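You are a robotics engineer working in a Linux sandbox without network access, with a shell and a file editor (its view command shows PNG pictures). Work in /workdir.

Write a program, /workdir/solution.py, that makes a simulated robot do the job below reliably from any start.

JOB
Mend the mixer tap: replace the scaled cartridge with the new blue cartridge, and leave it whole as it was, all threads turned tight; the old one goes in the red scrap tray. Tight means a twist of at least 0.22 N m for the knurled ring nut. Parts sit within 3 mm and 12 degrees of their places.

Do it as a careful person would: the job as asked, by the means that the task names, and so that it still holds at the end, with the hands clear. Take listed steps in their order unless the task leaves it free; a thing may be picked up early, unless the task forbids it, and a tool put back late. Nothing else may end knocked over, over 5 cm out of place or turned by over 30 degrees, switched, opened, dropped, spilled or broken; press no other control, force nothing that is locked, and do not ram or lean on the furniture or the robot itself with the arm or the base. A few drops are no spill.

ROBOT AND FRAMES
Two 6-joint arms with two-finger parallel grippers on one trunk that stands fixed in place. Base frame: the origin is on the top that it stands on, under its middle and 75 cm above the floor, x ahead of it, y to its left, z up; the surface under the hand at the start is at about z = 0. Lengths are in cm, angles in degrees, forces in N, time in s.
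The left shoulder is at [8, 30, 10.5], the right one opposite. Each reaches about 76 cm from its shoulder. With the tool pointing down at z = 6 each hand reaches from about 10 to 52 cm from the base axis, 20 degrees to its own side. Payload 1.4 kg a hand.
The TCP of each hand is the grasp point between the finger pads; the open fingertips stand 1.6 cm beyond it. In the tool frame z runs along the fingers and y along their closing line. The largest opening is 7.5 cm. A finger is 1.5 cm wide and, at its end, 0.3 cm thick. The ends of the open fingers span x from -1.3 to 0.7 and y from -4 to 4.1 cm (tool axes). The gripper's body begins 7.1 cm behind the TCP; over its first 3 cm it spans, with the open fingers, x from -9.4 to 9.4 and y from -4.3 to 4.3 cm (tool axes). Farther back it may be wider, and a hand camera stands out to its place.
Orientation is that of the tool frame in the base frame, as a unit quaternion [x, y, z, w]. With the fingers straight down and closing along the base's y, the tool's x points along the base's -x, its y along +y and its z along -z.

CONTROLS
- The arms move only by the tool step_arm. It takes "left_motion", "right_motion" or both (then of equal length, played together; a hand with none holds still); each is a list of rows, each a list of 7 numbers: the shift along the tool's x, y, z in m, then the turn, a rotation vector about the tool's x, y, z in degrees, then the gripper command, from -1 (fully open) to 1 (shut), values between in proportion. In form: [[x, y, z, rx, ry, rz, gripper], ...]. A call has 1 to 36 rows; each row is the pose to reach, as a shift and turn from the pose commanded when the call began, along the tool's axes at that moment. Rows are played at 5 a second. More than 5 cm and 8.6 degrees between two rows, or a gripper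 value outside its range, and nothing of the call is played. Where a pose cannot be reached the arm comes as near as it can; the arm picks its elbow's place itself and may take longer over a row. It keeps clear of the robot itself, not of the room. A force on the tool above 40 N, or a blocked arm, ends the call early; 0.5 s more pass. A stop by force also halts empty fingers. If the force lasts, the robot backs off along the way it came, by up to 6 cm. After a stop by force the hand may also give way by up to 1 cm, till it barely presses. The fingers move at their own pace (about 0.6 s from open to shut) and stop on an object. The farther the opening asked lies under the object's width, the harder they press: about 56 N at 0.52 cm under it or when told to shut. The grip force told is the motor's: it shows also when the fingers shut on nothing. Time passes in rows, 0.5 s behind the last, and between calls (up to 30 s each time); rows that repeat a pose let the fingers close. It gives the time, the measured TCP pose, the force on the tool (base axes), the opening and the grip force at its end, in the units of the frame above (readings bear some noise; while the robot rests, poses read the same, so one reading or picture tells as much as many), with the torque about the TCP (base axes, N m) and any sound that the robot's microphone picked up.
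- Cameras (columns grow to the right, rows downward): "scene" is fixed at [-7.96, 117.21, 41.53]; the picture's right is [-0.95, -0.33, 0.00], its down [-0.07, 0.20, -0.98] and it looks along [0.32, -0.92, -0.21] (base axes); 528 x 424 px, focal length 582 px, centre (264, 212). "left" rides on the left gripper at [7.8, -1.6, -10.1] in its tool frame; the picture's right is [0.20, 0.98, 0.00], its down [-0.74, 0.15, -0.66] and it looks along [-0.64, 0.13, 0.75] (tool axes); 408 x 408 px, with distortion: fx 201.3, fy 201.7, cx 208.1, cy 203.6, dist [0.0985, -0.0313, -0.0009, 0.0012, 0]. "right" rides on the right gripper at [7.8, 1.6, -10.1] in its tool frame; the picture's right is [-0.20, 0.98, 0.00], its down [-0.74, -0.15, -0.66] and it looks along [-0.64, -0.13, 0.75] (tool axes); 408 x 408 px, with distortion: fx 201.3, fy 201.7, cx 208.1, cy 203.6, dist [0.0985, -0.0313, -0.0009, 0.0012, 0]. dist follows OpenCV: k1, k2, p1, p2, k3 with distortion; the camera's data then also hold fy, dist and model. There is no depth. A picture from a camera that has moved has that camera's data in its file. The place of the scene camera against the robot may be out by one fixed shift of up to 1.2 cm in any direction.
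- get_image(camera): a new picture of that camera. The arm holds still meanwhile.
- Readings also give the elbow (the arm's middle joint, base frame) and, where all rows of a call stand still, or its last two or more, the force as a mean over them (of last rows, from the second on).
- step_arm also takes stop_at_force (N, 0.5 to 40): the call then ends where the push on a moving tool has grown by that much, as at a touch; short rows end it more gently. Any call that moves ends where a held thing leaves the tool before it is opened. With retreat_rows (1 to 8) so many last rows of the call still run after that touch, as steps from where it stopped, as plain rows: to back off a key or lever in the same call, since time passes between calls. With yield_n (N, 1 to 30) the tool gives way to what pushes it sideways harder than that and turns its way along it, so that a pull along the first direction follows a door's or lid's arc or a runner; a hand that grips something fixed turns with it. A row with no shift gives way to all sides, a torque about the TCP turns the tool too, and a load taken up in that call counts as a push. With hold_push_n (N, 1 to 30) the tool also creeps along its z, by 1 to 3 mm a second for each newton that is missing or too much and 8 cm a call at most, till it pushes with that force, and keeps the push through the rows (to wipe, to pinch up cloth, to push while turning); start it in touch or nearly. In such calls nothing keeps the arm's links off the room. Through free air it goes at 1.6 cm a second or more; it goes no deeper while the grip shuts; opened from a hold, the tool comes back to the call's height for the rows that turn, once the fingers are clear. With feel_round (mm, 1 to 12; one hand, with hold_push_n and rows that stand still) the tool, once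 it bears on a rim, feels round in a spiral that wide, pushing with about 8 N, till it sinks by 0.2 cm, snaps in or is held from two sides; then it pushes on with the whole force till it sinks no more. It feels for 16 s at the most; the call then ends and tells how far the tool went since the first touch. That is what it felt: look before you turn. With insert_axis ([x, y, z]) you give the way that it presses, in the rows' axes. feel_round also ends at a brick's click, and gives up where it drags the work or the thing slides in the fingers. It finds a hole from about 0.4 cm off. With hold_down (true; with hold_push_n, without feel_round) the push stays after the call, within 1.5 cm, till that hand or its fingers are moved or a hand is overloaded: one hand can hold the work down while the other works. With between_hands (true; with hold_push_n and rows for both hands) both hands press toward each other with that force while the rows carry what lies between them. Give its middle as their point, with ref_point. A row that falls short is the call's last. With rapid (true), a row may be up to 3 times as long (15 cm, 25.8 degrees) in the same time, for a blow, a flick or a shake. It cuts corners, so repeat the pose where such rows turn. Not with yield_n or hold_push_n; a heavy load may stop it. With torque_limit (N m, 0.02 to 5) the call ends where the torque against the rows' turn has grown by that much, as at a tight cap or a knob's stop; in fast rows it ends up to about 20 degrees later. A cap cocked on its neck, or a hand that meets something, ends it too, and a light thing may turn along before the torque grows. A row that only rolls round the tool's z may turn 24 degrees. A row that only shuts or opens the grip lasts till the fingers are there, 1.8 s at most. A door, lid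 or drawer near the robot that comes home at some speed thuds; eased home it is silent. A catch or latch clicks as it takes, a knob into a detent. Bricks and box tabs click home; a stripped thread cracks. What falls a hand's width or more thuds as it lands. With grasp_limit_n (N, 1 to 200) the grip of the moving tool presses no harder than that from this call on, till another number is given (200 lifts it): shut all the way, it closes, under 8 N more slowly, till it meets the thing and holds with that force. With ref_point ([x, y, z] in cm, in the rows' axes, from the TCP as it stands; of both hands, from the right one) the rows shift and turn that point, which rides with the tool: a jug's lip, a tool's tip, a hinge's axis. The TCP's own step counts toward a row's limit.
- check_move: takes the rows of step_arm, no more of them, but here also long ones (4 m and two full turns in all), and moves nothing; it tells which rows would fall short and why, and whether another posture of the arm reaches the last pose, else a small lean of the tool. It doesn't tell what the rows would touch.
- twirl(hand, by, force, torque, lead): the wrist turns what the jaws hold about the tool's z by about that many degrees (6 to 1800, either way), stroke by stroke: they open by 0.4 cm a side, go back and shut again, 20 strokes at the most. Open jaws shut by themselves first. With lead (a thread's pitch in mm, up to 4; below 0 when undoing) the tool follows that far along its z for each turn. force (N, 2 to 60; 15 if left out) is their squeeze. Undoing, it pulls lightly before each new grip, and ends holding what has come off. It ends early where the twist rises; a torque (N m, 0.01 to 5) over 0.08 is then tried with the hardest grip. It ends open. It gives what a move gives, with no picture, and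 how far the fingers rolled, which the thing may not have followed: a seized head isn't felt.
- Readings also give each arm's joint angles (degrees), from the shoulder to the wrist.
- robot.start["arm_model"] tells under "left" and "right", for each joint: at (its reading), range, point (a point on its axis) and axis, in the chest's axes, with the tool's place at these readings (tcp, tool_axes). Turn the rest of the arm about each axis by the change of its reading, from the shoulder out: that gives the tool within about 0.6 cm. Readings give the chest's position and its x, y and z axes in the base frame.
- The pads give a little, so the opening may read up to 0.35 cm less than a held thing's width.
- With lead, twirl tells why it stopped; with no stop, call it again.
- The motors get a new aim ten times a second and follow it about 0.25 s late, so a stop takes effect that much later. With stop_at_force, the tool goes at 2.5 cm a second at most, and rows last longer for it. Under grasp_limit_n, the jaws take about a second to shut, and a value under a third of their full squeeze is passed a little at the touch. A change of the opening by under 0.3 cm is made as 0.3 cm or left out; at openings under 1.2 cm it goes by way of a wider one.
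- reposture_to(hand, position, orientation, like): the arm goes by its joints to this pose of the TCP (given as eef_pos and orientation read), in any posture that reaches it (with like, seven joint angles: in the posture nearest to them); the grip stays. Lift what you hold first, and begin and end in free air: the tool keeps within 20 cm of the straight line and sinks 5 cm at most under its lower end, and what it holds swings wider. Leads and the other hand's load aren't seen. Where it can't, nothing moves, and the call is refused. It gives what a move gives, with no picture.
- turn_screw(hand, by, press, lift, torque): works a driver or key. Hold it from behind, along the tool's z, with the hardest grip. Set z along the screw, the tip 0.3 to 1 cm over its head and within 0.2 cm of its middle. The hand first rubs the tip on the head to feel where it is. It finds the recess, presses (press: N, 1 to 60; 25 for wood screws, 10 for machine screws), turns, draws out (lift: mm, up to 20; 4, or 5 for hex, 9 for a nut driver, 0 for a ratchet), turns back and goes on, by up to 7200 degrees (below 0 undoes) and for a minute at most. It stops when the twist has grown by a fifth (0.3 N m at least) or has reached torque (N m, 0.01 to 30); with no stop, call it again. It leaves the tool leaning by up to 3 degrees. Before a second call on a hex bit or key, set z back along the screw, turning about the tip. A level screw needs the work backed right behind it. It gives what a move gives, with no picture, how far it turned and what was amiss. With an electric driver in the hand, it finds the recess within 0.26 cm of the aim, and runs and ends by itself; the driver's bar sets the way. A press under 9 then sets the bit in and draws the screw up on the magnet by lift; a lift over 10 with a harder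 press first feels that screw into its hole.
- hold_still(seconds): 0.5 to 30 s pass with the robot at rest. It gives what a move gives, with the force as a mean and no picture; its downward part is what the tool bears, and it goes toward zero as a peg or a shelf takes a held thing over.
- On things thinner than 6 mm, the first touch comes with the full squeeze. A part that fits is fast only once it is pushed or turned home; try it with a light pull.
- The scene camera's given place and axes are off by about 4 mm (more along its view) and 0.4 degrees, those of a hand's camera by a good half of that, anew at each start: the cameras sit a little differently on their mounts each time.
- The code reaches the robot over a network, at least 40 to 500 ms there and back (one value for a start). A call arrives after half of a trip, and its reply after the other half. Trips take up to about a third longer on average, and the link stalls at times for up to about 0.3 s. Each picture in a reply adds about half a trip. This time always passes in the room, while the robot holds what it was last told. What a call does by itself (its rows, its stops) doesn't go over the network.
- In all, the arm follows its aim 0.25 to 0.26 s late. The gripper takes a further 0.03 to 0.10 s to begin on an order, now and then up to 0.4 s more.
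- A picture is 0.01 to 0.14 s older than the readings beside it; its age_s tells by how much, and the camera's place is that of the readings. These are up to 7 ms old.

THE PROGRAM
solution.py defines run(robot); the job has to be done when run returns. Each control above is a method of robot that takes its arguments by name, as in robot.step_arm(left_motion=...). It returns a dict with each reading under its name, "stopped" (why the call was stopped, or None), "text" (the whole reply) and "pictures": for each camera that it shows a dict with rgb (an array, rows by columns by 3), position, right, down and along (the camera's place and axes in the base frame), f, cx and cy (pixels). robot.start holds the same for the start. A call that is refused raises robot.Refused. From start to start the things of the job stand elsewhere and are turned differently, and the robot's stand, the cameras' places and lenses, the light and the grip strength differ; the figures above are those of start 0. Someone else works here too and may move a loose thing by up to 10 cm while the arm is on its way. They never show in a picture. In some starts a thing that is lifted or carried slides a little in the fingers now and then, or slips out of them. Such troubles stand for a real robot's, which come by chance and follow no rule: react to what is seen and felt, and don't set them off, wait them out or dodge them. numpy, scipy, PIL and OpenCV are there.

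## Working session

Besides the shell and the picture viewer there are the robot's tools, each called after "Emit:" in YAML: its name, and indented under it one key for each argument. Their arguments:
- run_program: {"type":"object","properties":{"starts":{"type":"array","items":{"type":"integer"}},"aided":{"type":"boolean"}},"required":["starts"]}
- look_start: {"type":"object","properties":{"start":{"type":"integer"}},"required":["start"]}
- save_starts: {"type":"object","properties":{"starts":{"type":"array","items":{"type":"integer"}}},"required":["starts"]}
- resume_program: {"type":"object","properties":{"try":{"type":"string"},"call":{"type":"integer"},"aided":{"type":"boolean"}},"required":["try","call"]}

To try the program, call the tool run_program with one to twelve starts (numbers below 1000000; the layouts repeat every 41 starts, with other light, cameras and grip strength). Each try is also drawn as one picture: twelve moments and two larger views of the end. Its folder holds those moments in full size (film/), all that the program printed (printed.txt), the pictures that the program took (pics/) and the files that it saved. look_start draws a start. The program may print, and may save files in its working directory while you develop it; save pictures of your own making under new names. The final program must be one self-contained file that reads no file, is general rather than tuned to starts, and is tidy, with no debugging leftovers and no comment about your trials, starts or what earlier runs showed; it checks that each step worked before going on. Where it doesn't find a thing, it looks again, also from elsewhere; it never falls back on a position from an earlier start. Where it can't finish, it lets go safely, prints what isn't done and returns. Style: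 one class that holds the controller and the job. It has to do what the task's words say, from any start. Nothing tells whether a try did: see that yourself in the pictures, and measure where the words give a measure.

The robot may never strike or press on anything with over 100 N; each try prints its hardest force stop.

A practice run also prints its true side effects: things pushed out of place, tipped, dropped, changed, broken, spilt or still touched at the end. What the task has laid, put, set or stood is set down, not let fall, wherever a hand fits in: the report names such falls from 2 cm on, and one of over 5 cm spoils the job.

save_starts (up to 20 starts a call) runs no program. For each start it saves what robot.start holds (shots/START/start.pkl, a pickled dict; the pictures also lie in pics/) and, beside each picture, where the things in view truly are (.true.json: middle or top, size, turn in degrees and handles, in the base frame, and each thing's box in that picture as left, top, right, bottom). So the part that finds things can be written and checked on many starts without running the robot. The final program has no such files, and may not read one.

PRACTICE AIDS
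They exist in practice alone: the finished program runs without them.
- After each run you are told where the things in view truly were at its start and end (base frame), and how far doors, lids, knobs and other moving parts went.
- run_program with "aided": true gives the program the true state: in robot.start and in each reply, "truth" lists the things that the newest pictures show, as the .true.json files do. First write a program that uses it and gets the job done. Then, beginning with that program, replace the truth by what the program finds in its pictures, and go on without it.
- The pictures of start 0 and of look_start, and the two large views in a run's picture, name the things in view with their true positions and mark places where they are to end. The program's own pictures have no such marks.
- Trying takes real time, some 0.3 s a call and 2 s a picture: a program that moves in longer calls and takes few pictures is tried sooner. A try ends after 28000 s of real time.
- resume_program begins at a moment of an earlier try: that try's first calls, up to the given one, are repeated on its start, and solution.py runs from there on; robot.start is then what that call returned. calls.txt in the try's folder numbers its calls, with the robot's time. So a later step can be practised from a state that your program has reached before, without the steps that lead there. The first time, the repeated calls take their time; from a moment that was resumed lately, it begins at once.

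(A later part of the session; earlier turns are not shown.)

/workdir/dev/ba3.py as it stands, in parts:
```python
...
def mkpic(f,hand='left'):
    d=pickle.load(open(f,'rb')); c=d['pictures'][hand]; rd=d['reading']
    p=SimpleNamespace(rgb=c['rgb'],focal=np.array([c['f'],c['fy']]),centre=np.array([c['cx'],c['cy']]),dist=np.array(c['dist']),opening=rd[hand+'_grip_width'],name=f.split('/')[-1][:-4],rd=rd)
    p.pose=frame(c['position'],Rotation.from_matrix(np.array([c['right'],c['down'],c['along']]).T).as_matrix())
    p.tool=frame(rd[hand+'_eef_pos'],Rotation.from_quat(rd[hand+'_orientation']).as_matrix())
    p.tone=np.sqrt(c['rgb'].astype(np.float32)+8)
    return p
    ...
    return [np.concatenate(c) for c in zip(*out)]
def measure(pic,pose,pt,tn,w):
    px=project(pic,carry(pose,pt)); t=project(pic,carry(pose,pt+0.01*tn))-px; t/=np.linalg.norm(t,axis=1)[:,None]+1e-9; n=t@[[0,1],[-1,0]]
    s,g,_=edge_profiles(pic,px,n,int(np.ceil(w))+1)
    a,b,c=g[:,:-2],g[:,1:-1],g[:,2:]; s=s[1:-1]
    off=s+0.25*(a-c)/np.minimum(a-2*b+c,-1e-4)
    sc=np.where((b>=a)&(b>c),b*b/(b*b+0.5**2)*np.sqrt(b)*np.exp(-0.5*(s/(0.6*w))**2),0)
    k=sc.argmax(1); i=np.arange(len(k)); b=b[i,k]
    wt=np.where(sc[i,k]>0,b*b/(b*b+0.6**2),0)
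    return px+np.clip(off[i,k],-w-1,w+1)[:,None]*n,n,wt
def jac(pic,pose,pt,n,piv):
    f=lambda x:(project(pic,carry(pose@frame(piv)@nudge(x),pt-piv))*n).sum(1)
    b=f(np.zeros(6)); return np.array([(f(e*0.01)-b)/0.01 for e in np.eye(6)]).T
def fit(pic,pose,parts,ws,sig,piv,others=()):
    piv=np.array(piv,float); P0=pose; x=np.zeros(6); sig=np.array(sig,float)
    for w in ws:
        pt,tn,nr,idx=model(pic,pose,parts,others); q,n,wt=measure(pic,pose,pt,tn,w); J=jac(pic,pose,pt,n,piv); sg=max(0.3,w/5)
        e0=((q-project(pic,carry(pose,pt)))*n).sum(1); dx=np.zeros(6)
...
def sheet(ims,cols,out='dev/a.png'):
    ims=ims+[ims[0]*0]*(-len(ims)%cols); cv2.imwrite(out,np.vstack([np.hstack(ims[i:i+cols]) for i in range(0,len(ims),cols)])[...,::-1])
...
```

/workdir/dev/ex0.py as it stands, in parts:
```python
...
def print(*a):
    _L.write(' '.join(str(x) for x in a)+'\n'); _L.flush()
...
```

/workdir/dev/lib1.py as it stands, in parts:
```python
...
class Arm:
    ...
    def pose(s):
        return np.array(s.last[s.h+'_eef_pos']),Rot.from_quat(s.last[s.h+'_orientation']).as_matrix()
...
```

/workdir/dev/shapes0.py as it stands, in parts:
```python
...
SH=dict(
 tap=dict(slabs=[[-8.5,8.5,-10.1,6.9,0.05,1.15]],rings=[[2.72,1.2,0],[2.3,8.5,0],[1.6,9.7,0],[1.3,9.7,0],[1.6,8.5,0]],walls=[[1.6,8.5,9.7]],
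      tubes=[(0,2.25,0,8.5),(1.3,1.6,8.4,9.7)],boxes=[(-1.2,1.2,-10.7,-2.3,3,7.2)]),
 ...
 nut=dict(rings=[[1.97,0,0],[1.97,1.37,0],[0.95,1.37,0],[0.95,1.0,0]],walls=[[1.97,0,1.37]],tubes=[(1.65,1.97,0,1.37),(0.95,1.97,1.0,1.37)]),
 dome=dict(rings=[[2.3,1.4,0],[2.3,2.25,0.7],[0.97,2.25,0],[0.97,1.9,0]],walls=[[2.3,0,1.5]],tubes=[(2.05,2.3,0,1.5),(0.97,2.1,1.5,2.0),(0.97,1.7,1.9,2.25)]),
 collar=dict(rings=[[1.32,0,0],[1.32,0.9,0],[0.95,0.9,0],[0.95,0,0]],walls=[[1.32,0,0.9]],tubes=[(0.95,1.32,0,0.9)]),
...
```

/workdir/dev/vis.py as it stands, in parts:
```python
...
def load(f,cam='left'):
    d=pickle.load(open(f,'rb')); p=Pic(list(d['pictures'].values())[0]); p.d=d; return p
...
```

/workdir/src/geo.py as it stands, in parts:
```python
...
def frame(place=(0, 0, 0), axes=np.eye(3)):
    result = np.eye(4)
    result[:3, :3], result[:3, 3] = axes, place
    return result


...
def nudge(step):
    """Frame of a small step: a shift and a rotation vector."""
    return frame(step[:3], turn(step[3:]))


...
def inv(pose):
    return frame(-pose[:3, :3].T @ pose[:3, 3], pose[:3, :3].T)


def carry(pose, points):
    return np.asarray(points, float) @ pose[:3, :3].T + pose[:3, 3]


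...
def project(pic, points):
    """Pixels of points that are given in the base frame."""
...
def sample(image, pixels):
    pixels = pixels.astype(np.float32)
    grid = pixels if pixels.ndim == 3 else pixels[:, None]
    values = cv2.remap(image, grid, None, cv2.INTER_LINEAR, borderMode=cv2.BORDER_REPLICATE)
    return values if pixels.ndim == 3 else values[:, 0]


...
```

View /workdir/dev/a.png

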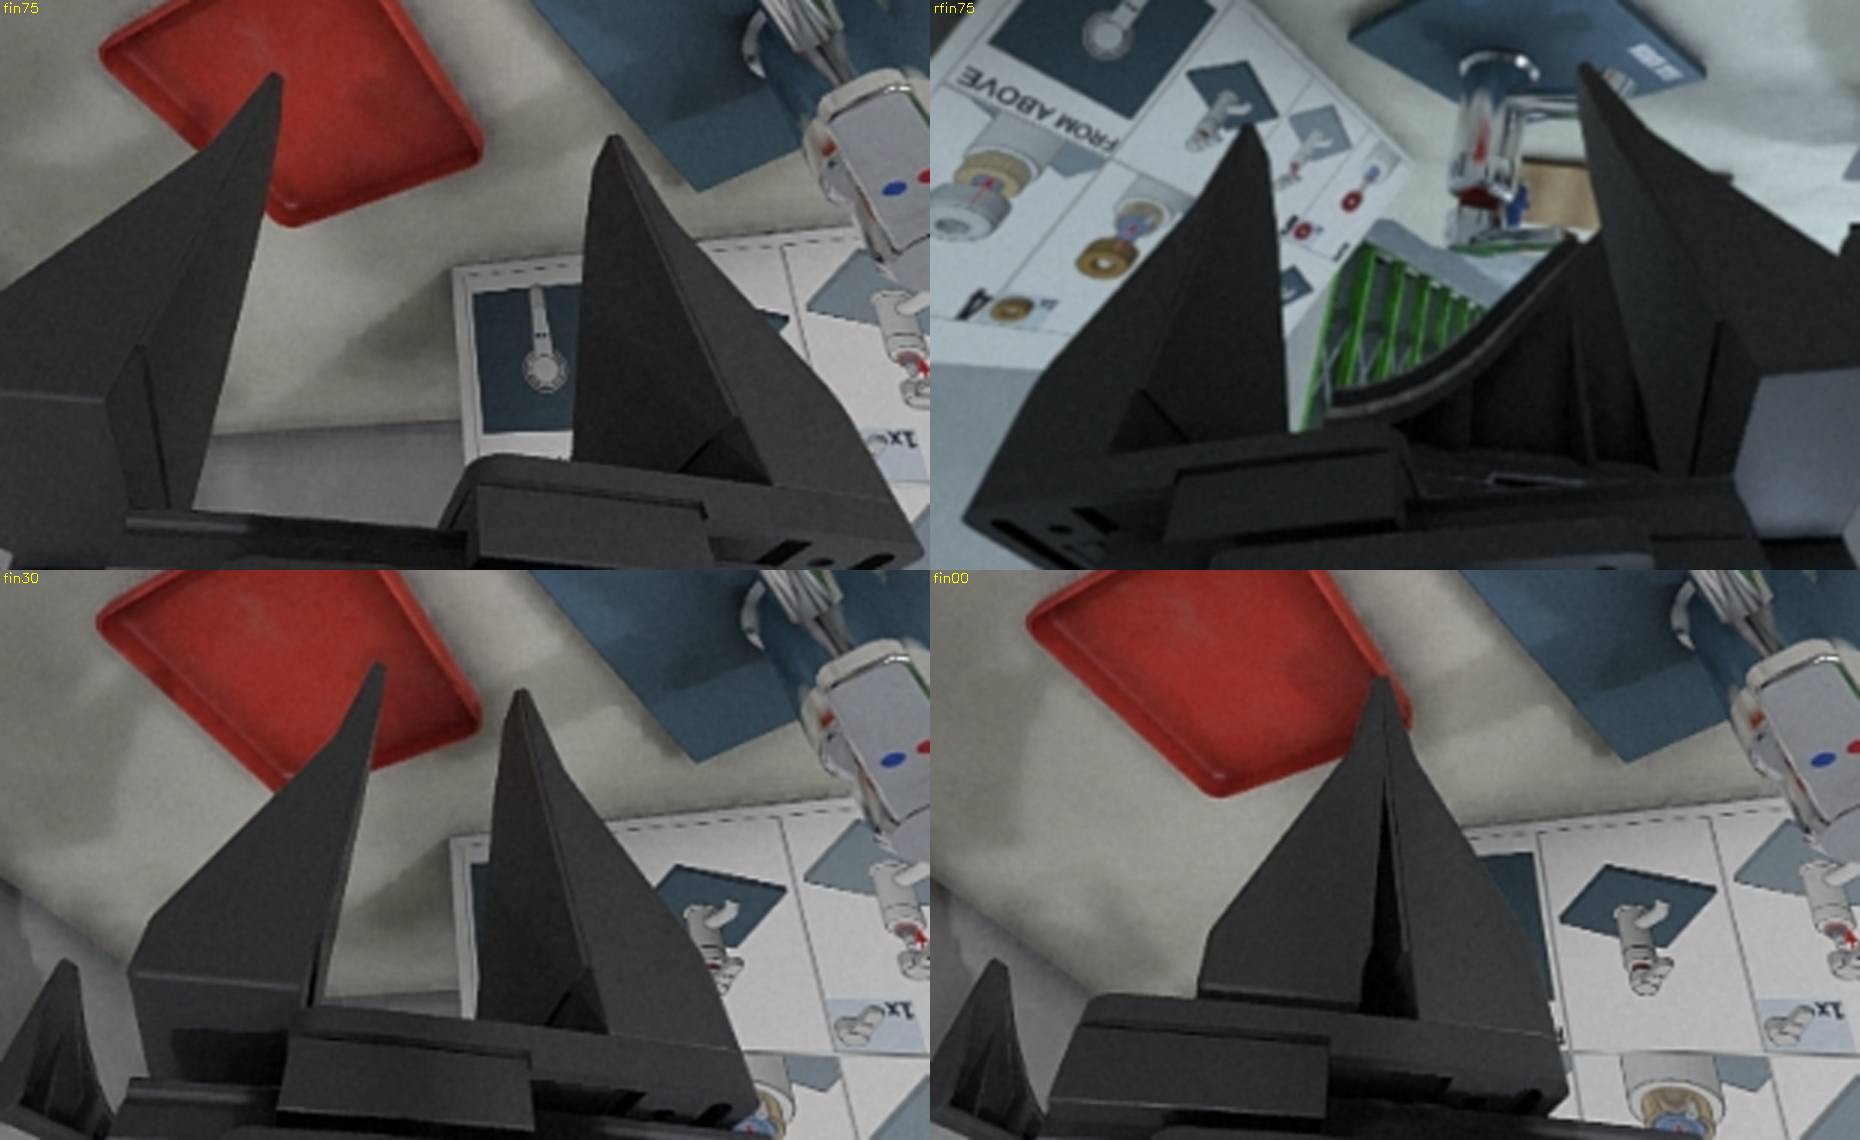

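```bash
cd /workdir && cat > dev/fing.py <<'P'
import sys; sys.path[:0]=['dev','src']
from ba3 import *
D,x,Mm=pickle.load(open('dev/D5.pkl','rb'))
M=Mm@nudge(x[6:12]); print('mount',M)
pics=[mkpic(f'runs/007_start0/fin{k}.pkl') for k in (75,60,45,30)]
for p in pics: p.pose=M; print(p.opening)
def stereo(a,b):
    f=lambda v:np.r_[project(pics[0],[v[0],-3.75-v[1],v[2]])-a,project(pics[0],[v[0],3.75+v[1],v[2]])-b]
    r=least_squares(f,[0,0,0]); print(r.x,r.fun); return r.x
tip=stereo((150.2,164),(267,186)); tin=stereo((154,166),(263,185)); kink=stereo((133.3,186.7),(288.3,215)); far=stereo((154,175),(258.7,195))
V=np.array([[-0.75,0,1.5],[-3.0,0,-3.5],  [0.35,0.25,1.5],[0.45,0.7,-0.4],  [0.45,0.9,-0.9],[0.6,2.2,-3.4]])
V[0]=far; V[2]=tip; V[3]=kink; V[4]=kink
def pts(V,o):
    P=[];T=[]
    for s in(-1,1):
        for a,b in V.reshape(-1,2,3):
            t=np.linspace(.1,.9,14)[:,None]; p=a+t*(b-a); p=p*[1,s,1]+[0,s*o/2,0]; P.append(p); T.append((b-a)*[1,s,1]+0*p)
    return np.concatenate(P),np.concatenate(T)
V0=V.copy()
for w in (14,10,6,4,2,1.5,1.5):
    obs=[]
    for p in pics:
        P,T=pts(V,p.opening); obs.append(measure(p,np.eye(4),P,T,w))
    def f(v):
        return np.r_[np.concatenate([((project(p,pts(v.reshape(-1,3),p.opening)[0])-q)*n).sum(1)*wt for p,(q,n,wt) in zip(pics,obs)])/max(.3,w/5),(v-V0.ravel())/.3]
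    r=least_squares(f,V.ravel(),loss='cauchy'); V=r.x.reshape(-1,3); print(w,np.median(np.abs(r.fun)))
print(V)
ims=[]
for p in pics[::3]:
    im=cv2.resize(p.rgb[140:330,60:370],None,fx=3,fy=3,interpolation=cv2.INTER_CUBIC)
    for u in project(p,pts(V,p.opening)[0]): cv2.circle(im,tuple((((u-[60,140]+.5)*3-.5)).round().astype(int)),1,(0,255,0),-1)
    ims.append(im)
sheet(ims,2)
P
python3 dev/fing.py; python3 - <<'P'
import json,glob,numpy as np
for n in range(20):
    T={}
    for f in glob.glob(f'/workdir/shots/{n}/pics/*.true.json'):
        d=json.load(open(f))
        for t in (d['things'] if isinstance(d,dict) else d):
            if 'centre' in t: T[t['name']]=t
    g=lambda k:(T[k]['centre'][:2],T[k]['yaw']) if k in T else None
    print(n,g('dome cover'),g('mixer lever'),g('red scrap tray'),g('spare parts board'),g('mixer tap leaflet'),[T[k]['size'] for k in('mixer tap','blue cartridge') if k in T])
P
```

```text
mount [[  0.2   -0.74  -0.64   7.96]
 [  0.98   0.15   0.13  -1.69]
 [ -0.    -0.66   0.75 -10.02]
 [  0.     0.     0.     1.  ]]
7.51
5.99
4.51
3.0
[0.73 0.19 1.27] [-0.13  0.69  0.13 -0.75]
[ 0.61 -0.03  1.4 ] [ 0.01 -0.05 -0.01  0.06]
[ 1.47  0.27 -2.19] [-0.28  1.75  0.3  -1.94]
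[-0.14 -0.05  1.35] [-0.19  1.09  0.19 -1.18]
14 0.06627191483330802
10 0.1146882196429479
6 0.2236817333355482
4 0.3410230863760469
2 0.5362455321996088
1.5 0.5635779388724051
1.5 0.5437436944444938
[[-0.51 -0.07  1.57]
 [-5.42  0.28 -3.45]
 [ 0.54  0.33  1.29]
 [ 0.56  0.99 -2.17]
 [ 0.58  0.38 -0.14]
 [ 0.51  1.79 -3.46]]
0 ([32.0, 15.8], -64.0) ([29.5, 14.6], -64.0) ([30.2, -8.5], -78.0) ([31.1, 46.5], -102.0) ([56.8, 15.6], -91.0) [[17.0, 17.4, 9.7], [2.5, 2.8, 6.8]]
1 ([35.6, 13.1], -105.0) ([32.9, 13.8], -105.0) ([34.8, -11.0], -108.0) ([29.7, 43.0], -73.0) ([56.9, 21.1], -91.0) [[17.0, 17.4, 9.7], [2.5, 2.8, 6.8]]
2 ([31.3, 11.7], -119.0) ([28.9, 13.0], -119.0) ([30.5, -10.2], -92.0) ([33.5, 40.4], -95.0) ([55.1, 4.5], -93.0) [[17.0, 17.4, 9.7], [2.5, 2.8, 6.8]]
3 ([22.0, -1.0], -106.0) ([19.3, -0.3], -106.0) ([32.9, -31.7], -121.0) ([30.5, 26.3], -104.0) ([57.5, -2.3], -95.0) [[17.0, 17.4, 9.7], [2.5, 2.8, 6.8]]
4 ([25.5, 9.3], -73.0) ([22.8, 8.5], -73.0) ([28.5, -15.2], -127.0) ([30.0, 35.1], -101.0) ([56.8, 2.4], -92.0) [[17.0, 17.4, 9.7], [2.5, 2.8, 6.8]]
5 ([24.4, 6.8], -126.0) ([22.1, 8.5], -126.0) ([26.0, -20.9], -91.0) ([30.3, 34.5], -97.0) ([54.8, -4.8], -103.0) [[17.0, 17.4, 9.7], [2.5, 2.8, 6.8]]
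6 ([35.6, 14.2], -112.0) ([33.0, 15.2], -112.0) ([29.5, -9.4], -87.0) ([32.1, 43.6], -86.0) ([57.3, 12.8], -90.0) [[17.0, 17.4, 9.7], [2.5, 2.8, 6.8]]
7 ([37.3, 14.1], -99.0) ([34.5, 14.5], -99.0) ([28.4, -7.2], -74.0) ([29.7, 42.1], -69.0) ([58.3, 23.0], -88.0) [[17.0, 17.4, 9.7], [2.5, 2.8, 6.8]]
8 ([24.3, 1.6], -145.0) ([22.7, 3.9], -145.0) ([33.8, -23.5], -124.0) ([31.3, 33.5], -89.0) ([57.1, 7.7], -91.0) [[17.0, 17.4, 9.7], [2.5, 2.8, 6.8]]
9 ([22.2, 5.5], -121.0) ([19.8, 6.9], -121.0) ([29.3, -22.5], -98.0) ([32.3, 34.6], -87.0) ([58.0, 10.7], -92.0) [[17.0, 17.4, 9.7], [2.5, 2.8, 6.8]]
10 ([30.8, 11.9], -152.0) ([29.5, 14.4], -152.0) ([27.2, -11.0], -100.0) ([33.0, 42.5], -95.0) ([57.5, 17.5], -90.0) [[17.0, 17.4, 9.7], [2.5, 2.8, 6.8]]
11 ([35.6, 19.3], -62.0) ([33.1, 18.0], -62.0) ([28.2, -10.2], -60.0) ([28.2, 43.3], -87.0) ([58.1, 15.4], -88.0) [[17.0, 17.4, 9.7], [2.5, 2.8, 6.8]]
12 ([31.0, 16.0], -92.0) ([28.2, 16.1], -92.0) ([26.8, -7.8], -66.0) ([32.2, 44.8], -92.0) ([54.3, 7.8], -86.0) [[17.0, 17.4, 9.7], [2.5, 2.8, 6.8]]
13 ([29.0, 10.4], -54.0) ([26.8, 8.7], -54.0) ([35.9, -16.9], -120.0) ([32.7, 38.6], -89.0) ([58.2, 10.0], -91.0) [[17.0, 17.4, 9.7], [2.5, 2.8, 6.8]]
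14 ([23.0, -1.0], -103.0) ([20.3, -0.3], -103.0) ([33.8, -27.9], -99.0) ([30.4, 25.7], -92.0) ([56.8, -15.7], -93.0) [[17.0, 17.4, 9.7], [2.5, 2.8, 6.8]]
15 ([22.6, -0.7], -84.0) ([19.8, -1.0], -84.0) ([28.5, -26.2], -109.0) ([31.2, 23.1], -89.0) ([57.4, -2.9], -85.0) [[17.0, 17.4, 9.7], [2.5, 2.8, 6.8]]
16 ([21.9, -3.2], -72.0) ([19.2, -4.1], -72.0) ([26.6, -26.4], -94.0) ([30.5, 22.5], -100.0) ([57.2, -3.5], -87.0) [[17.0, 17.4, 9.7], [2.5, 2.8, 6.8]]
17 ([25.3, 6.7], -61.0) ([22.8, 5.3], -61.0) ([27.8, -21.7], -80.0) ([28.9, 34.6], -90.0) ([54.9, 19.5], -93.0) [[17.0, 17.4, 9.7], [2.5, 2.8, 6.8]]
18 ([29.7, 6.3], -65.0) ([27.2, 5.1], -65.0) ([37.8, -16.8], -75.0) ([29.8, 30.3], -93.0) ([58.3, 16.3], -94.0) [[17.0, 17.4, 9.7], [2.5, 2.8, 6.8]]
19 ([28.0, 12.5], -98.0) ([25.2, 12.9], -98.0) ([27.2, -15.7], -95.0) ([30.4, 37.9], -79.0) ([52.1, 0.2], -99.0) [[17.0, 17.4, 9.7], [2.5, 2.8, 6.8]]
```

View /workdir/dev/a.png

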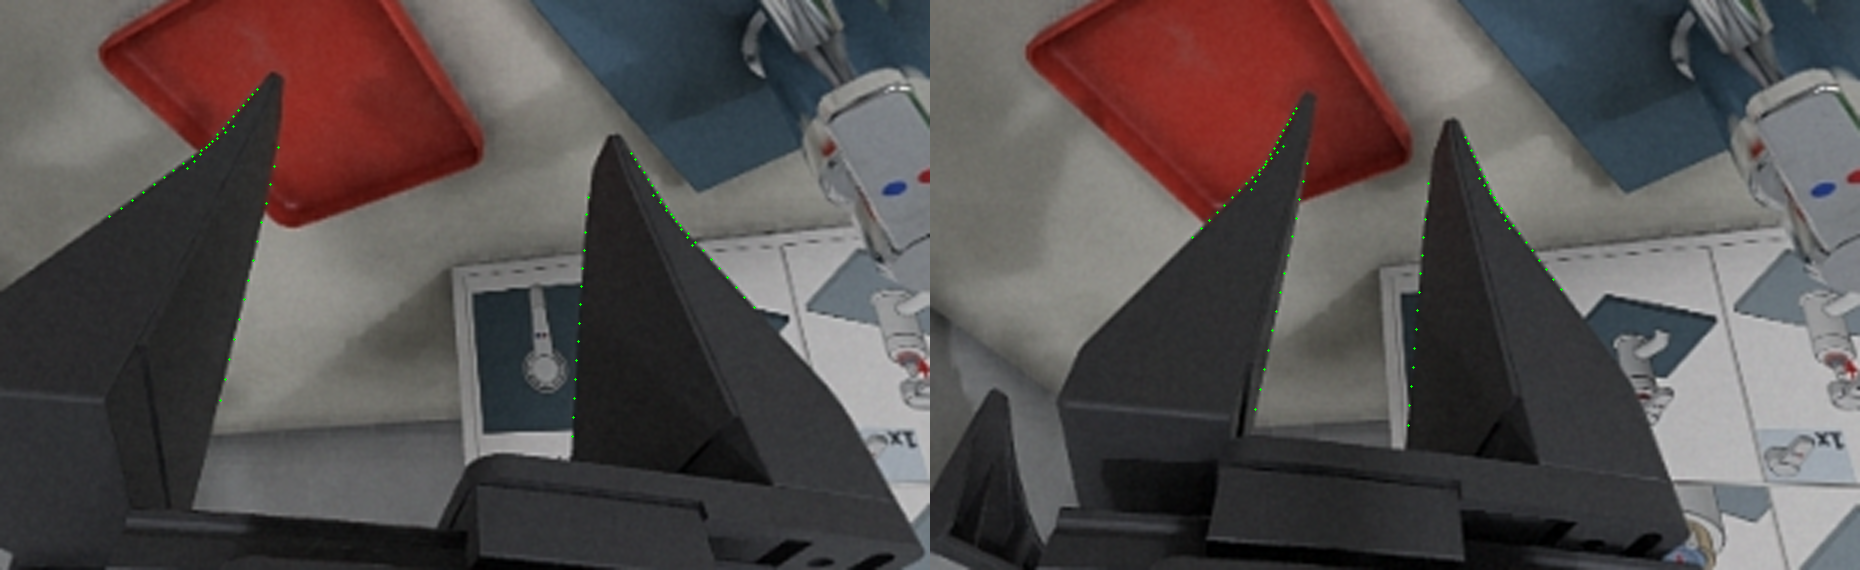

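```bash
cd /workdir && cat > dev/fing.py <<'P'
import sys; sys.path[:0]=['dev','src']
from ba3 import *
D,x,Mm=pickle.load(open('dev/D5.pkl','rb'))
M=frame([0,0,.15])@Mm@nudge(x[6:12])
pics=[mkpic(f'runs/007_start0/fin{k}.pkl') for k in (75,60,45)]
for p in pics: p.pose=M
V=np.array([[0.5,-0.05,1.6],[-0.5,-0.05,1.6],[-5.4,0.28,-3.3],  [0.55,0.25,1.55],[0.57,0.55,-0.3],[0.5,1.8,-3.3]])
L=[(0,1,4),(1,2,14),(3,4,10),(4,5,14)]
def pts(V,o):
    P=[];T=[]
    for s in(-1,1):
        for i,j,n in L:
            a,b=V[i],V[j]
            t=np.linspace(0,1,n+2)[1:-1,None]; p=a+t*(b-a); p=p*[1,s,1]+[0,s*o/2,0]; P.append(p); T.append((b-a)*[1,s,1]+0*p)
    return np.concatenate(P),np.concatenate(T)
V0=V.copy()
for w in (4,2,1.5,1.5):
    obs=[]
    for p in pics:
        P,T=pts(V,p.opening); obs.append(measure(p,np.eye(4),P,T,w))
    def f(v):
        return np.r_[np.concatenate([((project(p,pts(v.reshape(-1,3),p.opening)[0])-q)*n).sum(1)*wt for p,(q,n,wt) in zip(pics,obs)])/max(.3,w/5),((v.reshape(-1,3)-V0)/[.2,.2,.1]).ravel()]
    r=least_squares(f,V.ravel(),loss='cauchy'); V=r.x.reshape(-1,3); print(w,np.median(np.abs(r.fun)))
print(V)
ims=[]
for n in range(20):
  d=pickle.load(open(f'shots/{n}/start.pkl','rb'))
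  for h in('left','right'):
    pickle.dump(dict(pictures=d['pictures'],reading=d),open('/tmp/t.pkl','wb')); p=mkpic('/tmp/t.pkl',h); p.name=f'{n}{h}'
    M0=inv(p.tool)@p.pose; P,T=pts(V,p.opening); x=np.zeros(6)
    for w in (12,8,5,3,2,1.5):
        p.pose=M0@nudge(x); q,nn,wt=measure(p,np.eye(4),P,T,w)
        def f(x):
            p.pose=M0@nudge(x); return np.r_[((project(p,P)-q)*nn).sum(1)*wt/max(.3,w/5)/2,x/[.3,.3,.3,.3,.3,.3]]
        r=least_squares(f,x,loss='cauchy',f_scale=.7); x=r.x
    p.pose=M0@nudge(x); e=((project(p,P)-q)*nn).sum(1)
    print(p.name,M0[:3,3],p.pose[:3,3],x[3:],'good %.2f'%np.mean((abs(e)<.5)&(wt>.3)),p.focal,p.centre)
    if n<4:
        im=cv2.resize(p.rgb[140:290,90:330],None,fx=2,fy=2,interpolation=cv2.INTER_CUBIC)
        for u in project(p,P): cv2.circle(im,tuple((((u-[90,140]+.5)*2-.5)).round().astype(int)),1,(0,255,0),-1)
        ims.append(im)
sheet(ims,4)
P
python3 dev/fing.py
```

```text
4 0.1606078095509276
2 0.2705096091017061
1.5 0.31136753657038296
1.5 0.3105087458182107
[[ 0.47  0.04  1.85]
 [-0.75 -0.02  1.63]
 [-5.4   0.28 -3.3 ]
 [ 0.56  0.32  1.55]
 [ 0.54  0.77 -0.89]
 [ 0.51  1.81 -3.3 ]]
0left [ 7.71 -1.72 -9.98] [ 7.94 -1.65 -9.88] [-0.04 -0.02  0.07] good 0.99 [201.3 201.7] [208.1 203.6]
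0right [  7.79   1.69 -10.12] [  7.91   1.46 -10.2 ] [-0.    0.04 -0.1 ] good 0.98 [201.3 201.7] [208.1 203.6]
1left [ 7.72 -1.73 -9.99] [ 7.66 -1.79 -9.46] [ 0.53 -0.3   0.32] good 0.94 [201.3 201.7] [208.1 203.6]
1right [  7.8    1.67 -10.15] [ 7.62  1.71 -9.93] [ 0.2  -0.07 -0.42] good 0.95 [201.3 201.7] [208.1 203.6]
2left [ 7.73 -1.67 -9.99] [ 7.21 -1.56 -9.5 ] [ 1.01 -0.01  0.36] good 0.90 [201.3 201.7] [208.1 203.6]
2right [  7.77   1.68 -10.14] [ 7.77  1.77 -9.89] [ 0.57  0.07 -0.45] good 0.95 [201.3 201.7] [208.1 203.6]
3left [  7.75  -1.74 -10.01] [ 7.51 -1.61 -9.82] [ 0.03 -0.03  0.2 ] good 0.99 [201.3 201.7] [208.1 203.6]
3right [  7.78   1.71 -10.12] [  7.98   1.71 -10.35] [ 0.01  0.12 -0.29] good 0.90 [201.3 201.7] [208.1 203.6]
4left [  7.73  -1.72 -10.  ] [ 7.72 -1.76 -9.68] [ 0.33 -0.22  0.31] good 1.00 [201.3 201.7] [208.1 203.6]
4right [  7.78   1.71 -10.11] [ 7.7   1.49 -9.95] [ 0.08 -0.04 -0.22] good 0.94 [201.3 201.7] [208.1 203.6]
5left [ 7.73 -1.68 -9.99] [ 7.52 -1.67 -9.91] [-0.07 -0.03  0.24] good 0.99 [201.3 201.7] [208.1 203.6]
5right [  7.78   1.69 -10.16] [  8.08   1.98 -10.25] [-0.11  0.05 -0.24] good 0.94 [201.3 201.7] [208.1 203.6]
6left [ 7.77 -1.73 -9.98] [ 7.76 -1.53 -9.71] [ 0.43 -0.06  0.54] good 0.96 [201.3 201.7] [208.1 203.6]
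6right [  7.77   1.68 -10.15] [ 7.88  1.44 -9.96] [ 0.12 -0.05 -0.13] good 0.99 [201.3 201.7] [208.1 203.6]
7left [ 7.75 -1.71 -9.99] [ 7.69 -1.61 -9.74] [ 0.16 -0.03  0.27] good 0.95 [201.3 201.7] [208.1 203.6]
7right [  7.8    1.66 -10.12] [ 7.93  1.56 -9.72] [ 0.56 -0.17 -0.26] good 0.98 [201.3 201.7] [208.1 203.6]
8left [  7.7   -1.73 -10.01] [ 7.78 -1.53 -9.52] [ 0.11 -0.01  0.15] good 0.94 [201.3 201.7] [208.1 203.6]
8right [  7.77   1.69 -10.16] [ 7.84  1.5  -9.93] [ 0.04 -0.04 -0.37] good 0.99 [201.3 201.7] [208.1 203.6]
9left [  7.74  -1.68 -10.01] [ 7.7  -1.69 -9.86] [ 0.05 -0.06  0.1 ] good 0.96 [201.3 201.7] [208.1 203.6]
9right [  7.78   1.68 -10.17] [ 7.61  1.64 -9.7 ] [ 0.05  0.04 -0.  ] good 1.00 [201.3 201.7] [208.1 203.6]
10left [ 7.72 -1.73 -9.98] [ 7.78 -1.55 -9.73] [ 0.44 -0.15  0.11] good 0.93 [201.3 201.7] [208.1 203.6]
10right [  7.77   1.67 -10.13] [  8.11   1.57 -10.07] [ 0.18 -0.05 -0.18] good 1.00 [201.3 201.7] [208.1 203.6]
11left [ 7.73 -1.72 -9.99] [ 7.67 -1.66 -9.66] [-0.11 -0.1   0.38] good 0.95 [201.3 201.7] [208.1 203.6]
11right [  7.75   1.67 -10.14] [ 7.73  1.51 -9.65] [ 0.12 -0.02  0.16] good 0.98 [201.3 201.7] [208.1 203.6]
12left [  7.73  -1.7  -10.  ] [ 7.86 -1.48 -9.9 ] [ 0.36 -0.03  0.29] good 0.93 [201.3 201.7] [208.1 203.6]
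12right [  7.78   1.68 -10.18] [ 7.91  1.54 -9.79] [ 0.02  0.01 -0.22] good 0.98 [201.3 201.7] [208.1 203.6]
13left [  7.72  -1.67 -10.03] [ 7.88 -1.46 -9.99] [-0.09  0.05  0.23] good 0.99 [201.3 201.7] [208.1 203.6]
13right [  7.79   1.68 -10.17] [  8.27   1.61 -10.22] [0.14 0.06 0.06] good 0.98 [201.3 201.7] [208.1 203.6]
14left [  7.73  -1.71 -10.  ] [ 7.72 -1.4  -9.83] [0.24 0.07 0.02] good 0.99 [201.3 201.7] [208.1 203.6]
14right [  7.77   1.68 -10.17] [ 7.93  1.5  -9.95] [ 0.56 -0.21 -0.07] good 0.77 [201.3 201.7] [208.1 203.6]
15left [ 7.73 -1.73 -9.98] [  7.68  -1.72 -10.19] [-0.3  -0.05  0.07] good 0.99 [201.3 201.7] [208.1 203.6]
15right [  7.74   1.69 -10.15] [ 7.64  1.74 -9.65] [ 0.08 -0.   -0.21] good 0.90 [201.3 201.7] [208.1 203.6]
16left [  7.74  -1.72 -10.02] [ 7.7  -1.89 -9.55] [ 0.08 -0.16  0.03] good 0.99 [201.3 201.7] [208.1 203.6]
16right [  7.78   1.7  -10.12] [ 7.83  1.71 -9.75] [ 0.01  0.08 -0.16] good 0.93 [201.3 201.7] [208.1 203.6]
17left [ 7.73 -1.71 -9.98] [ 7.67 -1.41 -9.51] [ 0.23 -0.06  0.41] good 0.96 [201.3 201.7] [208.1 203.6]
17right [  7.76   1.67 -10.14] [  8.16   1.74 -10.19] [ 0.04 -0.05 -0.34] good 1.00 [201.3 201.7] [208.1 203.6]
18left [  7.73  -1.73 -10.  ] [ 7.83 -1.81 -9.9 ] [ 0.16 -0.09  0.05] good 1.00 [201.3 201.7] [208.1 203.6]
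18right [  7.77   1.69 -10.15] [ 7.7   1.54 -9.65] [ 0.26 -0.06 -0.26] good 0.94 [201.3 201.7] [208.1 203.6]
19left [ 7.72 -1.72 -9.99] [ 7.64 -1.61 -9.64] [ 0.03 -0.03 -0.01] good 0.99 [201.3 201.7] [208.1 203.6]
19right [  7.73   1.67 -10.15] [ 7.67  1.51 -9.62] [ 0.13  0.02 -0.12] good 0.95 [201.3 201.7] [208.1 203.6]
```

View /workdir/dev/a.png

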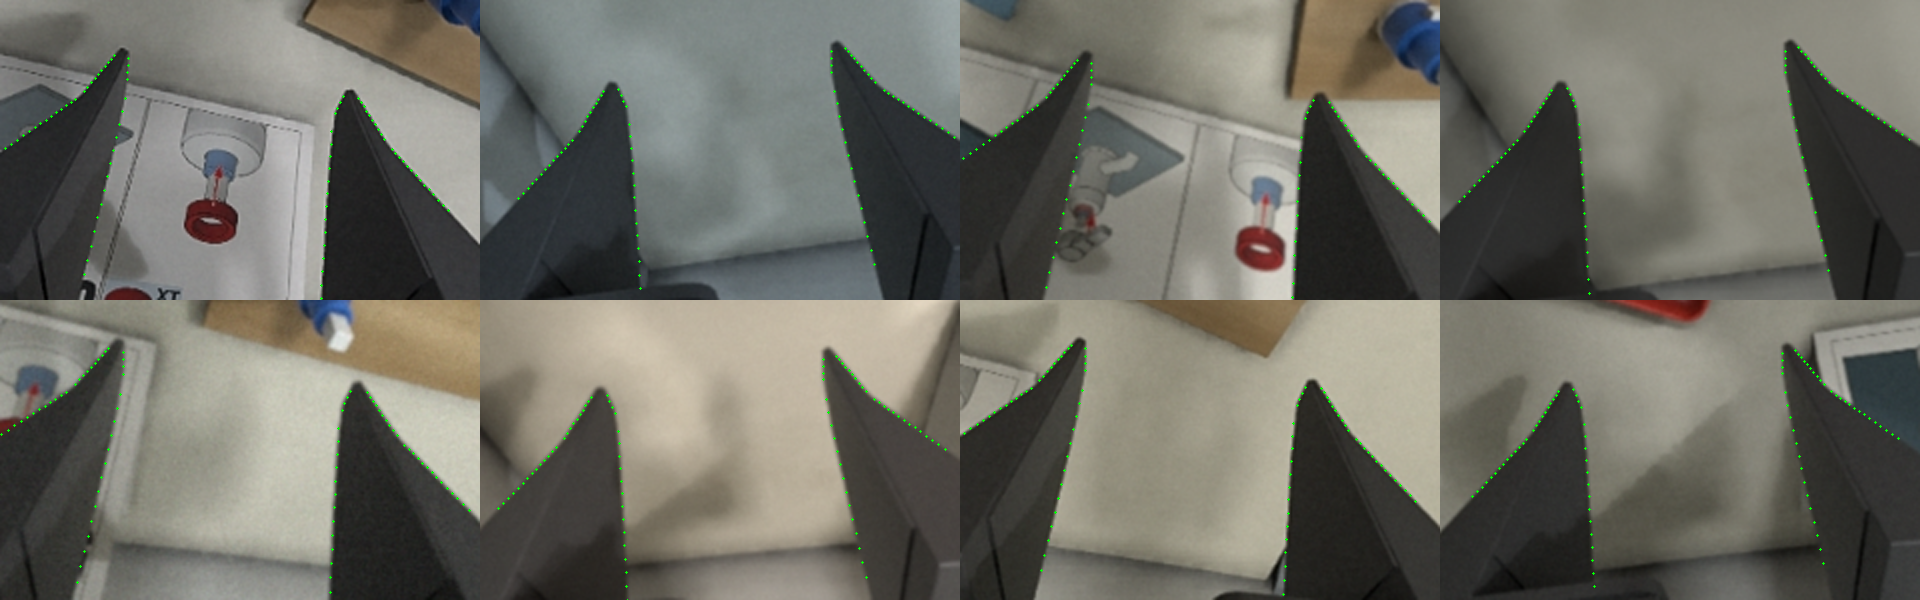

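```bash
cd /workdir && python3 - <<'P'
import re
s=open('dev/ba3.py').read()
old=s[s.index('def measure'):s.index('def jac')]
new='''def measure(pic,pose,pt,tn,w):
    px=project(pic,carry(pose,pt)); t=project(pic,carry(pose,pt+0.01*tn))-px; t/=np.linalg.norm(t,axis=1)[:,None]+1e-9; n=t@[[0,1],[-1,0]]
    R=int(np.ceil(w))+1
    offsets=np.arange(-2*R-2,2*R+3)/2
    across=px[:,None]+offsets[:,None]*n[:,None]
    col=sum(sample(pic.rgb.astype(np.float32),across+k*t[:,None]) for k in(-1.2,0,1.2))/3
    g=np.linalg.norm(col[:,3:]-col[:,:-3],axis=2)/1.5; s=(offsets[3:]+offsets[:-3])/2
    lev=2*np.sqrt((col[:,3:]+col[:,:-3]).mean(2)/2+8)[:,1:-1]
    a,b,c=g[:,:-2],g[:,1:-1],g[:,2:]; s=s[1:-1]
    off=s+0.25*(a-c)/np.minimum(a-2*b+c,-1e-4)
    pk=(b>=a)&(b>c); b=b/lev
    sc=np.where(pk,b*b/(b*b+0.5**2)*np.sqrt(b)*np.exp(-0.5*(s/(0.6*w))**2),0)
    k=sc.argmax(1); i=np.arange(len(k)); b=b[i,k]
    wt=np.where(sc[i,k]>0,b*b/(b*b+0.5**2),0)
    return px+np.clip(off[i,k],-w-1,w+1)[:,None]*n,n,wt
'''
open('dev/ba3.py','w').write(s.replace(old,new))
s=open('dev/shapes0.py').read()
s=s.replace("slabs=[[-8.5,8.5,-10.1,6.9,0.05,1.15]],rings=[[2.72,1.2,0],[2.3,8.5,0]","slabs=[[-8.5,8.5,-10,7,0.1,1.1]],rings=[[2.7,1.6,0],[2.25,8.55,0]").replace("[2.3,1.4,0],[2.3,2.25,0.7]","[2.3,1.65,0],[2.3,2.2,0.6]")
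open('dev/shapes0.py','w').write(s)
P
python3 dev/ba3.py; python3 dev/ba5.py | tail -52 | sed 's/np.int64//'; python3 dev/fing.py | awk '{print}' | cut -c1-90
```

```text
('cartridge', (2)) [-0.01 -0.03] [0.01 0.03] 233 good 0.91 wt 0.87
('cartridge', (3)) [0.04 0.03] [0.01 0.04] 264 good 0.59 wt 0.68
('cartridge', (4)) [-0.08 -0.01] [0.   0.03] 699 good 0.71 wt 0.88
('cartridge', (100)) [0.1 0. ] [0.01 0.15] 73 good 0.52 wt 0.90
('cartridge', (101)) [ 0.04 -0.  ] [0.   0.15] 598 good 0.63 wt 0.85
('cartridge', (200)) [-0.05  0.07] [0.01 0.03] 150 good 0.60 wt 0.70
('cartridge', (201)) [ 0.02 -0.03] [0.01 0.03] 150 good 0.72 wt 0.94
('cartridge', (202)) [ 0.01 -0.01] [0.02 0.03] 150 good 0.85 wt 0.91
('cartridge', (203)) [-0.02 -0.04] [0.01 0.03] 150 good 0.76 wt 0.78
('cartridge', (204)) [-0.04 -0.06] [0.02 0.04] 130 good 0.75 wt 0.72
('cartridge', (205)) [-0.12  0.04] [0.02 0.13] 70 good 0.69 wt 0.75
('cartridge', (206)) [ 0.02 -0.  ] [0.06 0.14] 23 good 0.00 wt 0.60
('cartridge', (207)) [-0.    0.02] [0.02 0.04] 91 good 0.88 wt 0.88
('cartridge', (208)) [ 0.1 -0. ] [0.01 0.15] 240 good 0.45 wt 0.82
('cartridge', (209)) [-0.05 -0.  ] [0.01 0.15] 212 good 0.72 wt 0.81
('cartridge', (210)) [-0.02  0.  ] [0.01 0.15] 150 good 0.82 wt 0.92
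('cartridge', (211)) [0.11 0.  ] [0.01 0.15] 142 good 0.27 wt 0.82
('collar', (0)) [0.02 0.11] [0.01 0.04] 169 good 0.74 wt 0.87
('collar', (1)) [0.04 0.  ] [0.01 0.03] 272 good 0.71 wt 0.90
('collar', (2)) [-0.03 -0.04] [0.01 0.03] 206 good 0.74 wt 0.93
('collar', (3)) [0.01 0.04] [0.03 0.13] 37 good 0.41 wt 0.84
('collar', (100)) [ 0.02 -0.  ] [0.01 0.15] 64 good 0.70 wt 0.96
('dome', (0)) [0.01 0.03] [0.   0.03] 1178 good 0.78 wt 0.93
('dome', (1)) [ 0.02 -0.09] [0.01 0.03] 598 good 0.71 wt 0.92
('dome', (2)) [-0.04  0.07] [0.01 0.03] 215 good 0.68 wt 0.82
('dome', (3)) [-0.    0.12] [0.02 0.09] 89 good 0.48 wt 0.85
('dome', (100)) [-0.02 -0.  ] [0.01 0.15] 388 good 0.72 wt 0.95
('lever', (0)) [0.02 0.16] [0.01 0.05] 220 good 0.51 wt 0.87
('lever', (1)) [-0.01 -0.03] [0.   0.03] 616 good 0.85 wt 0.91
('lever', (100)) [-0.  0.] [0.01 0.15] 155 good 0.66 wt 0.93
('lever', (200)) [-0.   -0.11] [0.01 0.04] 247 good 0.44 wt 0.97
('lever', (201)) [ 0.03 -0.09] [0.01 0.06] 70 good 0.66 wt 0.93
('lever', (202)) [ 0.05 -0.03] [0.01 0.04] 246 good 0.43 wt 0.91
('nut', (0)) [0.04 0.13] [0.01 0.04] 176 good 0.80 wt 0.93
('nut', (1)) [ 0.03 -0.07] [0.01 0.03] 271 good 0.70 wt 0.91
('nut', (2)) [0.03 0.1 ] [0.01 0.04] 202 good 0.57 wt 0.77
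('nut', (3)) [0.04 0.08] [0.02 0.09] 86 good 0.49 wt 0.78
('nut', (100)) [0.04 0.  ] [0.01 0.15] 84 good 0.68 wt 0.90
('tap', (0)) [0.01 0.05] [0.   0.03] 1325 good 0.93 wt 0.93
('tap', (1)) [-0.02  0.03] [0.   0.03] 1177 good 0.55 wt 0.76
('tap', (2)) [-0.02  0.03] [0.   0.03] 547 good 0.77 wt 0.92
('tap', (3)) [-0.06  0.05] [0.   0.03] 474 good 0.75 wt 0.89
('tap', (4)) [0.05 0.08] [0.01 0.04] 314 good 0.61 wt 0.85
('tap', (100)) [0.06 0.  ] [0.01 0.15] 140 good 0.85 wt 0.91
('tap', (200), 0) [-0.03  0.1 ] [0.02 0.14] 208 good 1.00 wt 0.89
('tap', (200), 1) [0.01 0.02] [0.01 0.04] 769 good 1.00 wt 0.94
('tap', (201), 1) [0.02 0.04] [0.01 0.03] 1724 good 0.67 wt 0.91
('tap', (202), 1) [ 0.03 -0.06] [0.01 0.04] 1655 good 0.97 wt 0.93
('tap', (203), 0) [-0.01  0.13] [0.01 0.14] 472 good 0.74 wt 0.72
('tap', (203), 1) [ 0.   -0.04] [0.01 0.03] 1446 good 0.94 wt 0.85
tap01 [ 0.01  0.13  0.01  0.1  -0.08  0.1 ]
tap02 [ 0.02 -0.1  -0.05 -0.03  0.05 -0.05]
4 0.1618041823937409
2 0.2560862999290076
1.5 0.3520018721715843
1.5 0.3546202563438795
[[ 0.47  0.03  1.85]
 [-0.77 -0.03  1.63]
 [-5.36  0.26 -3.31]
 [ 0.56  0.32  1.55]
 [ 0.54  0.77 -0.91]
 [ 0.53  1.79 -3.3 ]]
0left [ 7.71 -1.72 -9.98] [ 7.93 -1.66 -9.87] [-0.07 -0.01  0.04] good 1.00 [201.3 201.7] 
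0right [  7.79   1.69 -10.12] [  7.9    1.45 -10.2 ] [-0.02  0.07 -0.07] good 0.98 [201.3 
1left [ 7.72 -1.73 -9.99] [ 7.68 -1.82 -9.46] [ 0.31 -0.18  0.28] good 0.94 [201.3 201.7] 
1right [  7.8    1.67 -10.15] [ 7.62  1.71 -9.93] [ 0.12 -0.03 -0.38] good 0.96 [201.3 201
2left [ 7.73 -1.67 -9.99] [ 7.25 -1.58 -9.5 ] [0.67 0.02 0.35] good 0.93 [201.3 201.7] [20
2right [  7.77   1.68 -10.14] [ 7.8   1.76 -9.87] [ 0.29  0.14 -0.4 ] good 0.95 [201.3 201
3left [  7.75  -1.74 -10.01] [ 7.5  -1.61 -9.82] [-0.02 -0.03  0.18] good 0.98 [201.3 201.
3right [  7.78   1.71 -10.12] [  7.98   1.71 -10.34] [-0.03  0.13 -0.28] good 0.92 [201.3 
4left [  7.73  -1.72 -10.  ] [ 7.72 -1.78 -9.67] [ 0.22 -0.14  0.26] good 1.00 [201.3 201.
4right [  7.78   1.71 -10.11] [ 7.69  1.49 -9.94] [ 0.04 -0.04 -0.21] good 0.96 [201.3 201
5left [ 7.73 -1.68 -9.99] [ 7.52 -1.67 -9.9 ] [-0.11 -0.01  0.2 ] good 1.00 [201.3 201.7] 
5right [  7.78   1.69 -10.16] [  8.08   1.98 -10.22] [-0.21  0.06 -0.23] good 0.93 [201.3 
6left [ 7.77 -1.73 -9.98] [ 7.78 -1.54 -9.71] [ 0.17 -0.05  0.5 ] good 0.98 [201.3 201.7] 
6right [  7.77   1.68 -10.15] [ 7.87  1.43 -9.95] [ 0.1  -0.02 -0.12] good 0.99 [201.3 201
7left [ 7.75 -1.71 -9.99] [ 7.69 -1.62 -9.73] [ 0.1  -0.01  0.23] good 0.95 [201.3 201.7] 
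7right [  7.8    1.66 -10.12] [ 7.94  1.55 -9.71] [ 0.42 -0.11 -0.21] good 0.96 [201.3 201
8left [  7.7   -1.73 -10.01] [ 7.78 -1.54 -9.53] [-0.01  0.02  0.12] good 0.94 [201.3 201.
8right [  7.77   1.69 -10.16] [ 7.83  1.49 -9.92] [ 0.01 -0.02 -0.35] good 0.99 [201.3 201
9left [  7.74  -1.68 -10.01] [ 7.69 -1.68 -9.85] [ 0.02 -0.07  0.09] good 0.95 [201.3 201.
9right [  7.78   1.68 -10.17] [ 7.6   1.64 -9.7 ] [0.02 0.06 0.04] good 1.00 [201.3 201.7]
10left [ 7.72 -1.73 -9.98] [ 7.81 -1.58 -9.74] [ 0.17 -0.09  0.06] good 0.98 [201.3 201.7]
10right [  7.77   1.67 -10.13] [  8.1    1.57 -10.07] [ 0.14 -0.01 -0.16] good 1.00 [201.3
11left [ 7.73 -1.72 -9.99] [ 7.67 -1.66 -9.65] [-0.17 -0.08  0.37] good 0.95 [201.3 201.7]
11right [  7.75   1.67 -10.14] [ 7.72  1.5  -9.64] [0.1  0.01 0.18] good 0.96 [201.3 201.7
12left [  7.73  -1.7  -10.  ] [ 7.88 -1.5  -9.93] [0.18 0.01 0.2 ] good 0.92 [201.3 201.7]
12right [  7.78   1.68 -10.18] [ 7.9   1.54 -9.78] [-0.    0.01 -0.16] good 0.99 [201.3 20
13left [  7.72  -1.67 -10.03] [ 7.87 -1.46 -9.99] [-0.12  0.04  0.21] good 0.99 [201.3 201
13right [  7.79   1.68 -10.17] [  8.27   1.61 -10.22] [0.08 0.09 0.11] good 0.98 [201.3 20
14left [  7.73  -1.71 -10.  ] [ 7.73 -1.39 -9.83] [0.15 0.06 0.04] good 0.99 [201.3 201.7]
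14right [  7.77   1.68 -10.17] [ 7.97  1.49 -9.94] [ 0.28 -0.11 -0.04] good 0.80 [201.3 20
15left [ 7.73 -1.73 -9.98] [  7.68  -1.72 -10.17] [-0.37 -0.06  0.05] good 0.99 [201.3 201
15right [  7.74   1.69 -10.15] [ 7.64  1.73 -9.65] [ 0.    0.02 -0.14] good 0.96 [201.3 20
16left [  7.74  -1.72 -10.02] [ 7.69 -1.88 -9.54] [ 0.08 -0.15  0.01] good 0.99 [201.3 201
16right [  7.78   1.7  -10.12] [ 7.82  1.7  -9.74] [ 0.01  0.12 -0.14] good 0.93 [201.3 20
17left [ 7.73 -1.71 -9.98] [ 7.66 -1.42 -9.51] [ 0.17 -0.04  0.37] good 0.95 [201.3 201.7]
17right [  7.76   1.67 -10.14] [  8.16   1.73 -10.19] [-0.01 -0.02 -0.33] good 0.99 [201.3
18left [  7.73  -1.73 -10.  ] [ 7.83 -1.81 -9.9 ] [ 0.07 -0.1   0.05] good 1.00 [201.3 201
18right [  7.77   1.69 -10.15] [ 7.71  1.53 -9.66] [ 0.13 -0.03 -0.22] good 0.93 [201.3 20
19left [ 7.72 -1.72 -9.99] [ 7.63 -1.61 -9.63] [ 0.02 -0.04 -0.03] good 0.99 [201.3 201.7]
19right [  7.73   1.67 -10.15] [ 7.67  1.51 -9.6 ] [ 0.02  0.03 -0.12] good 0.94 [201.3 20
```

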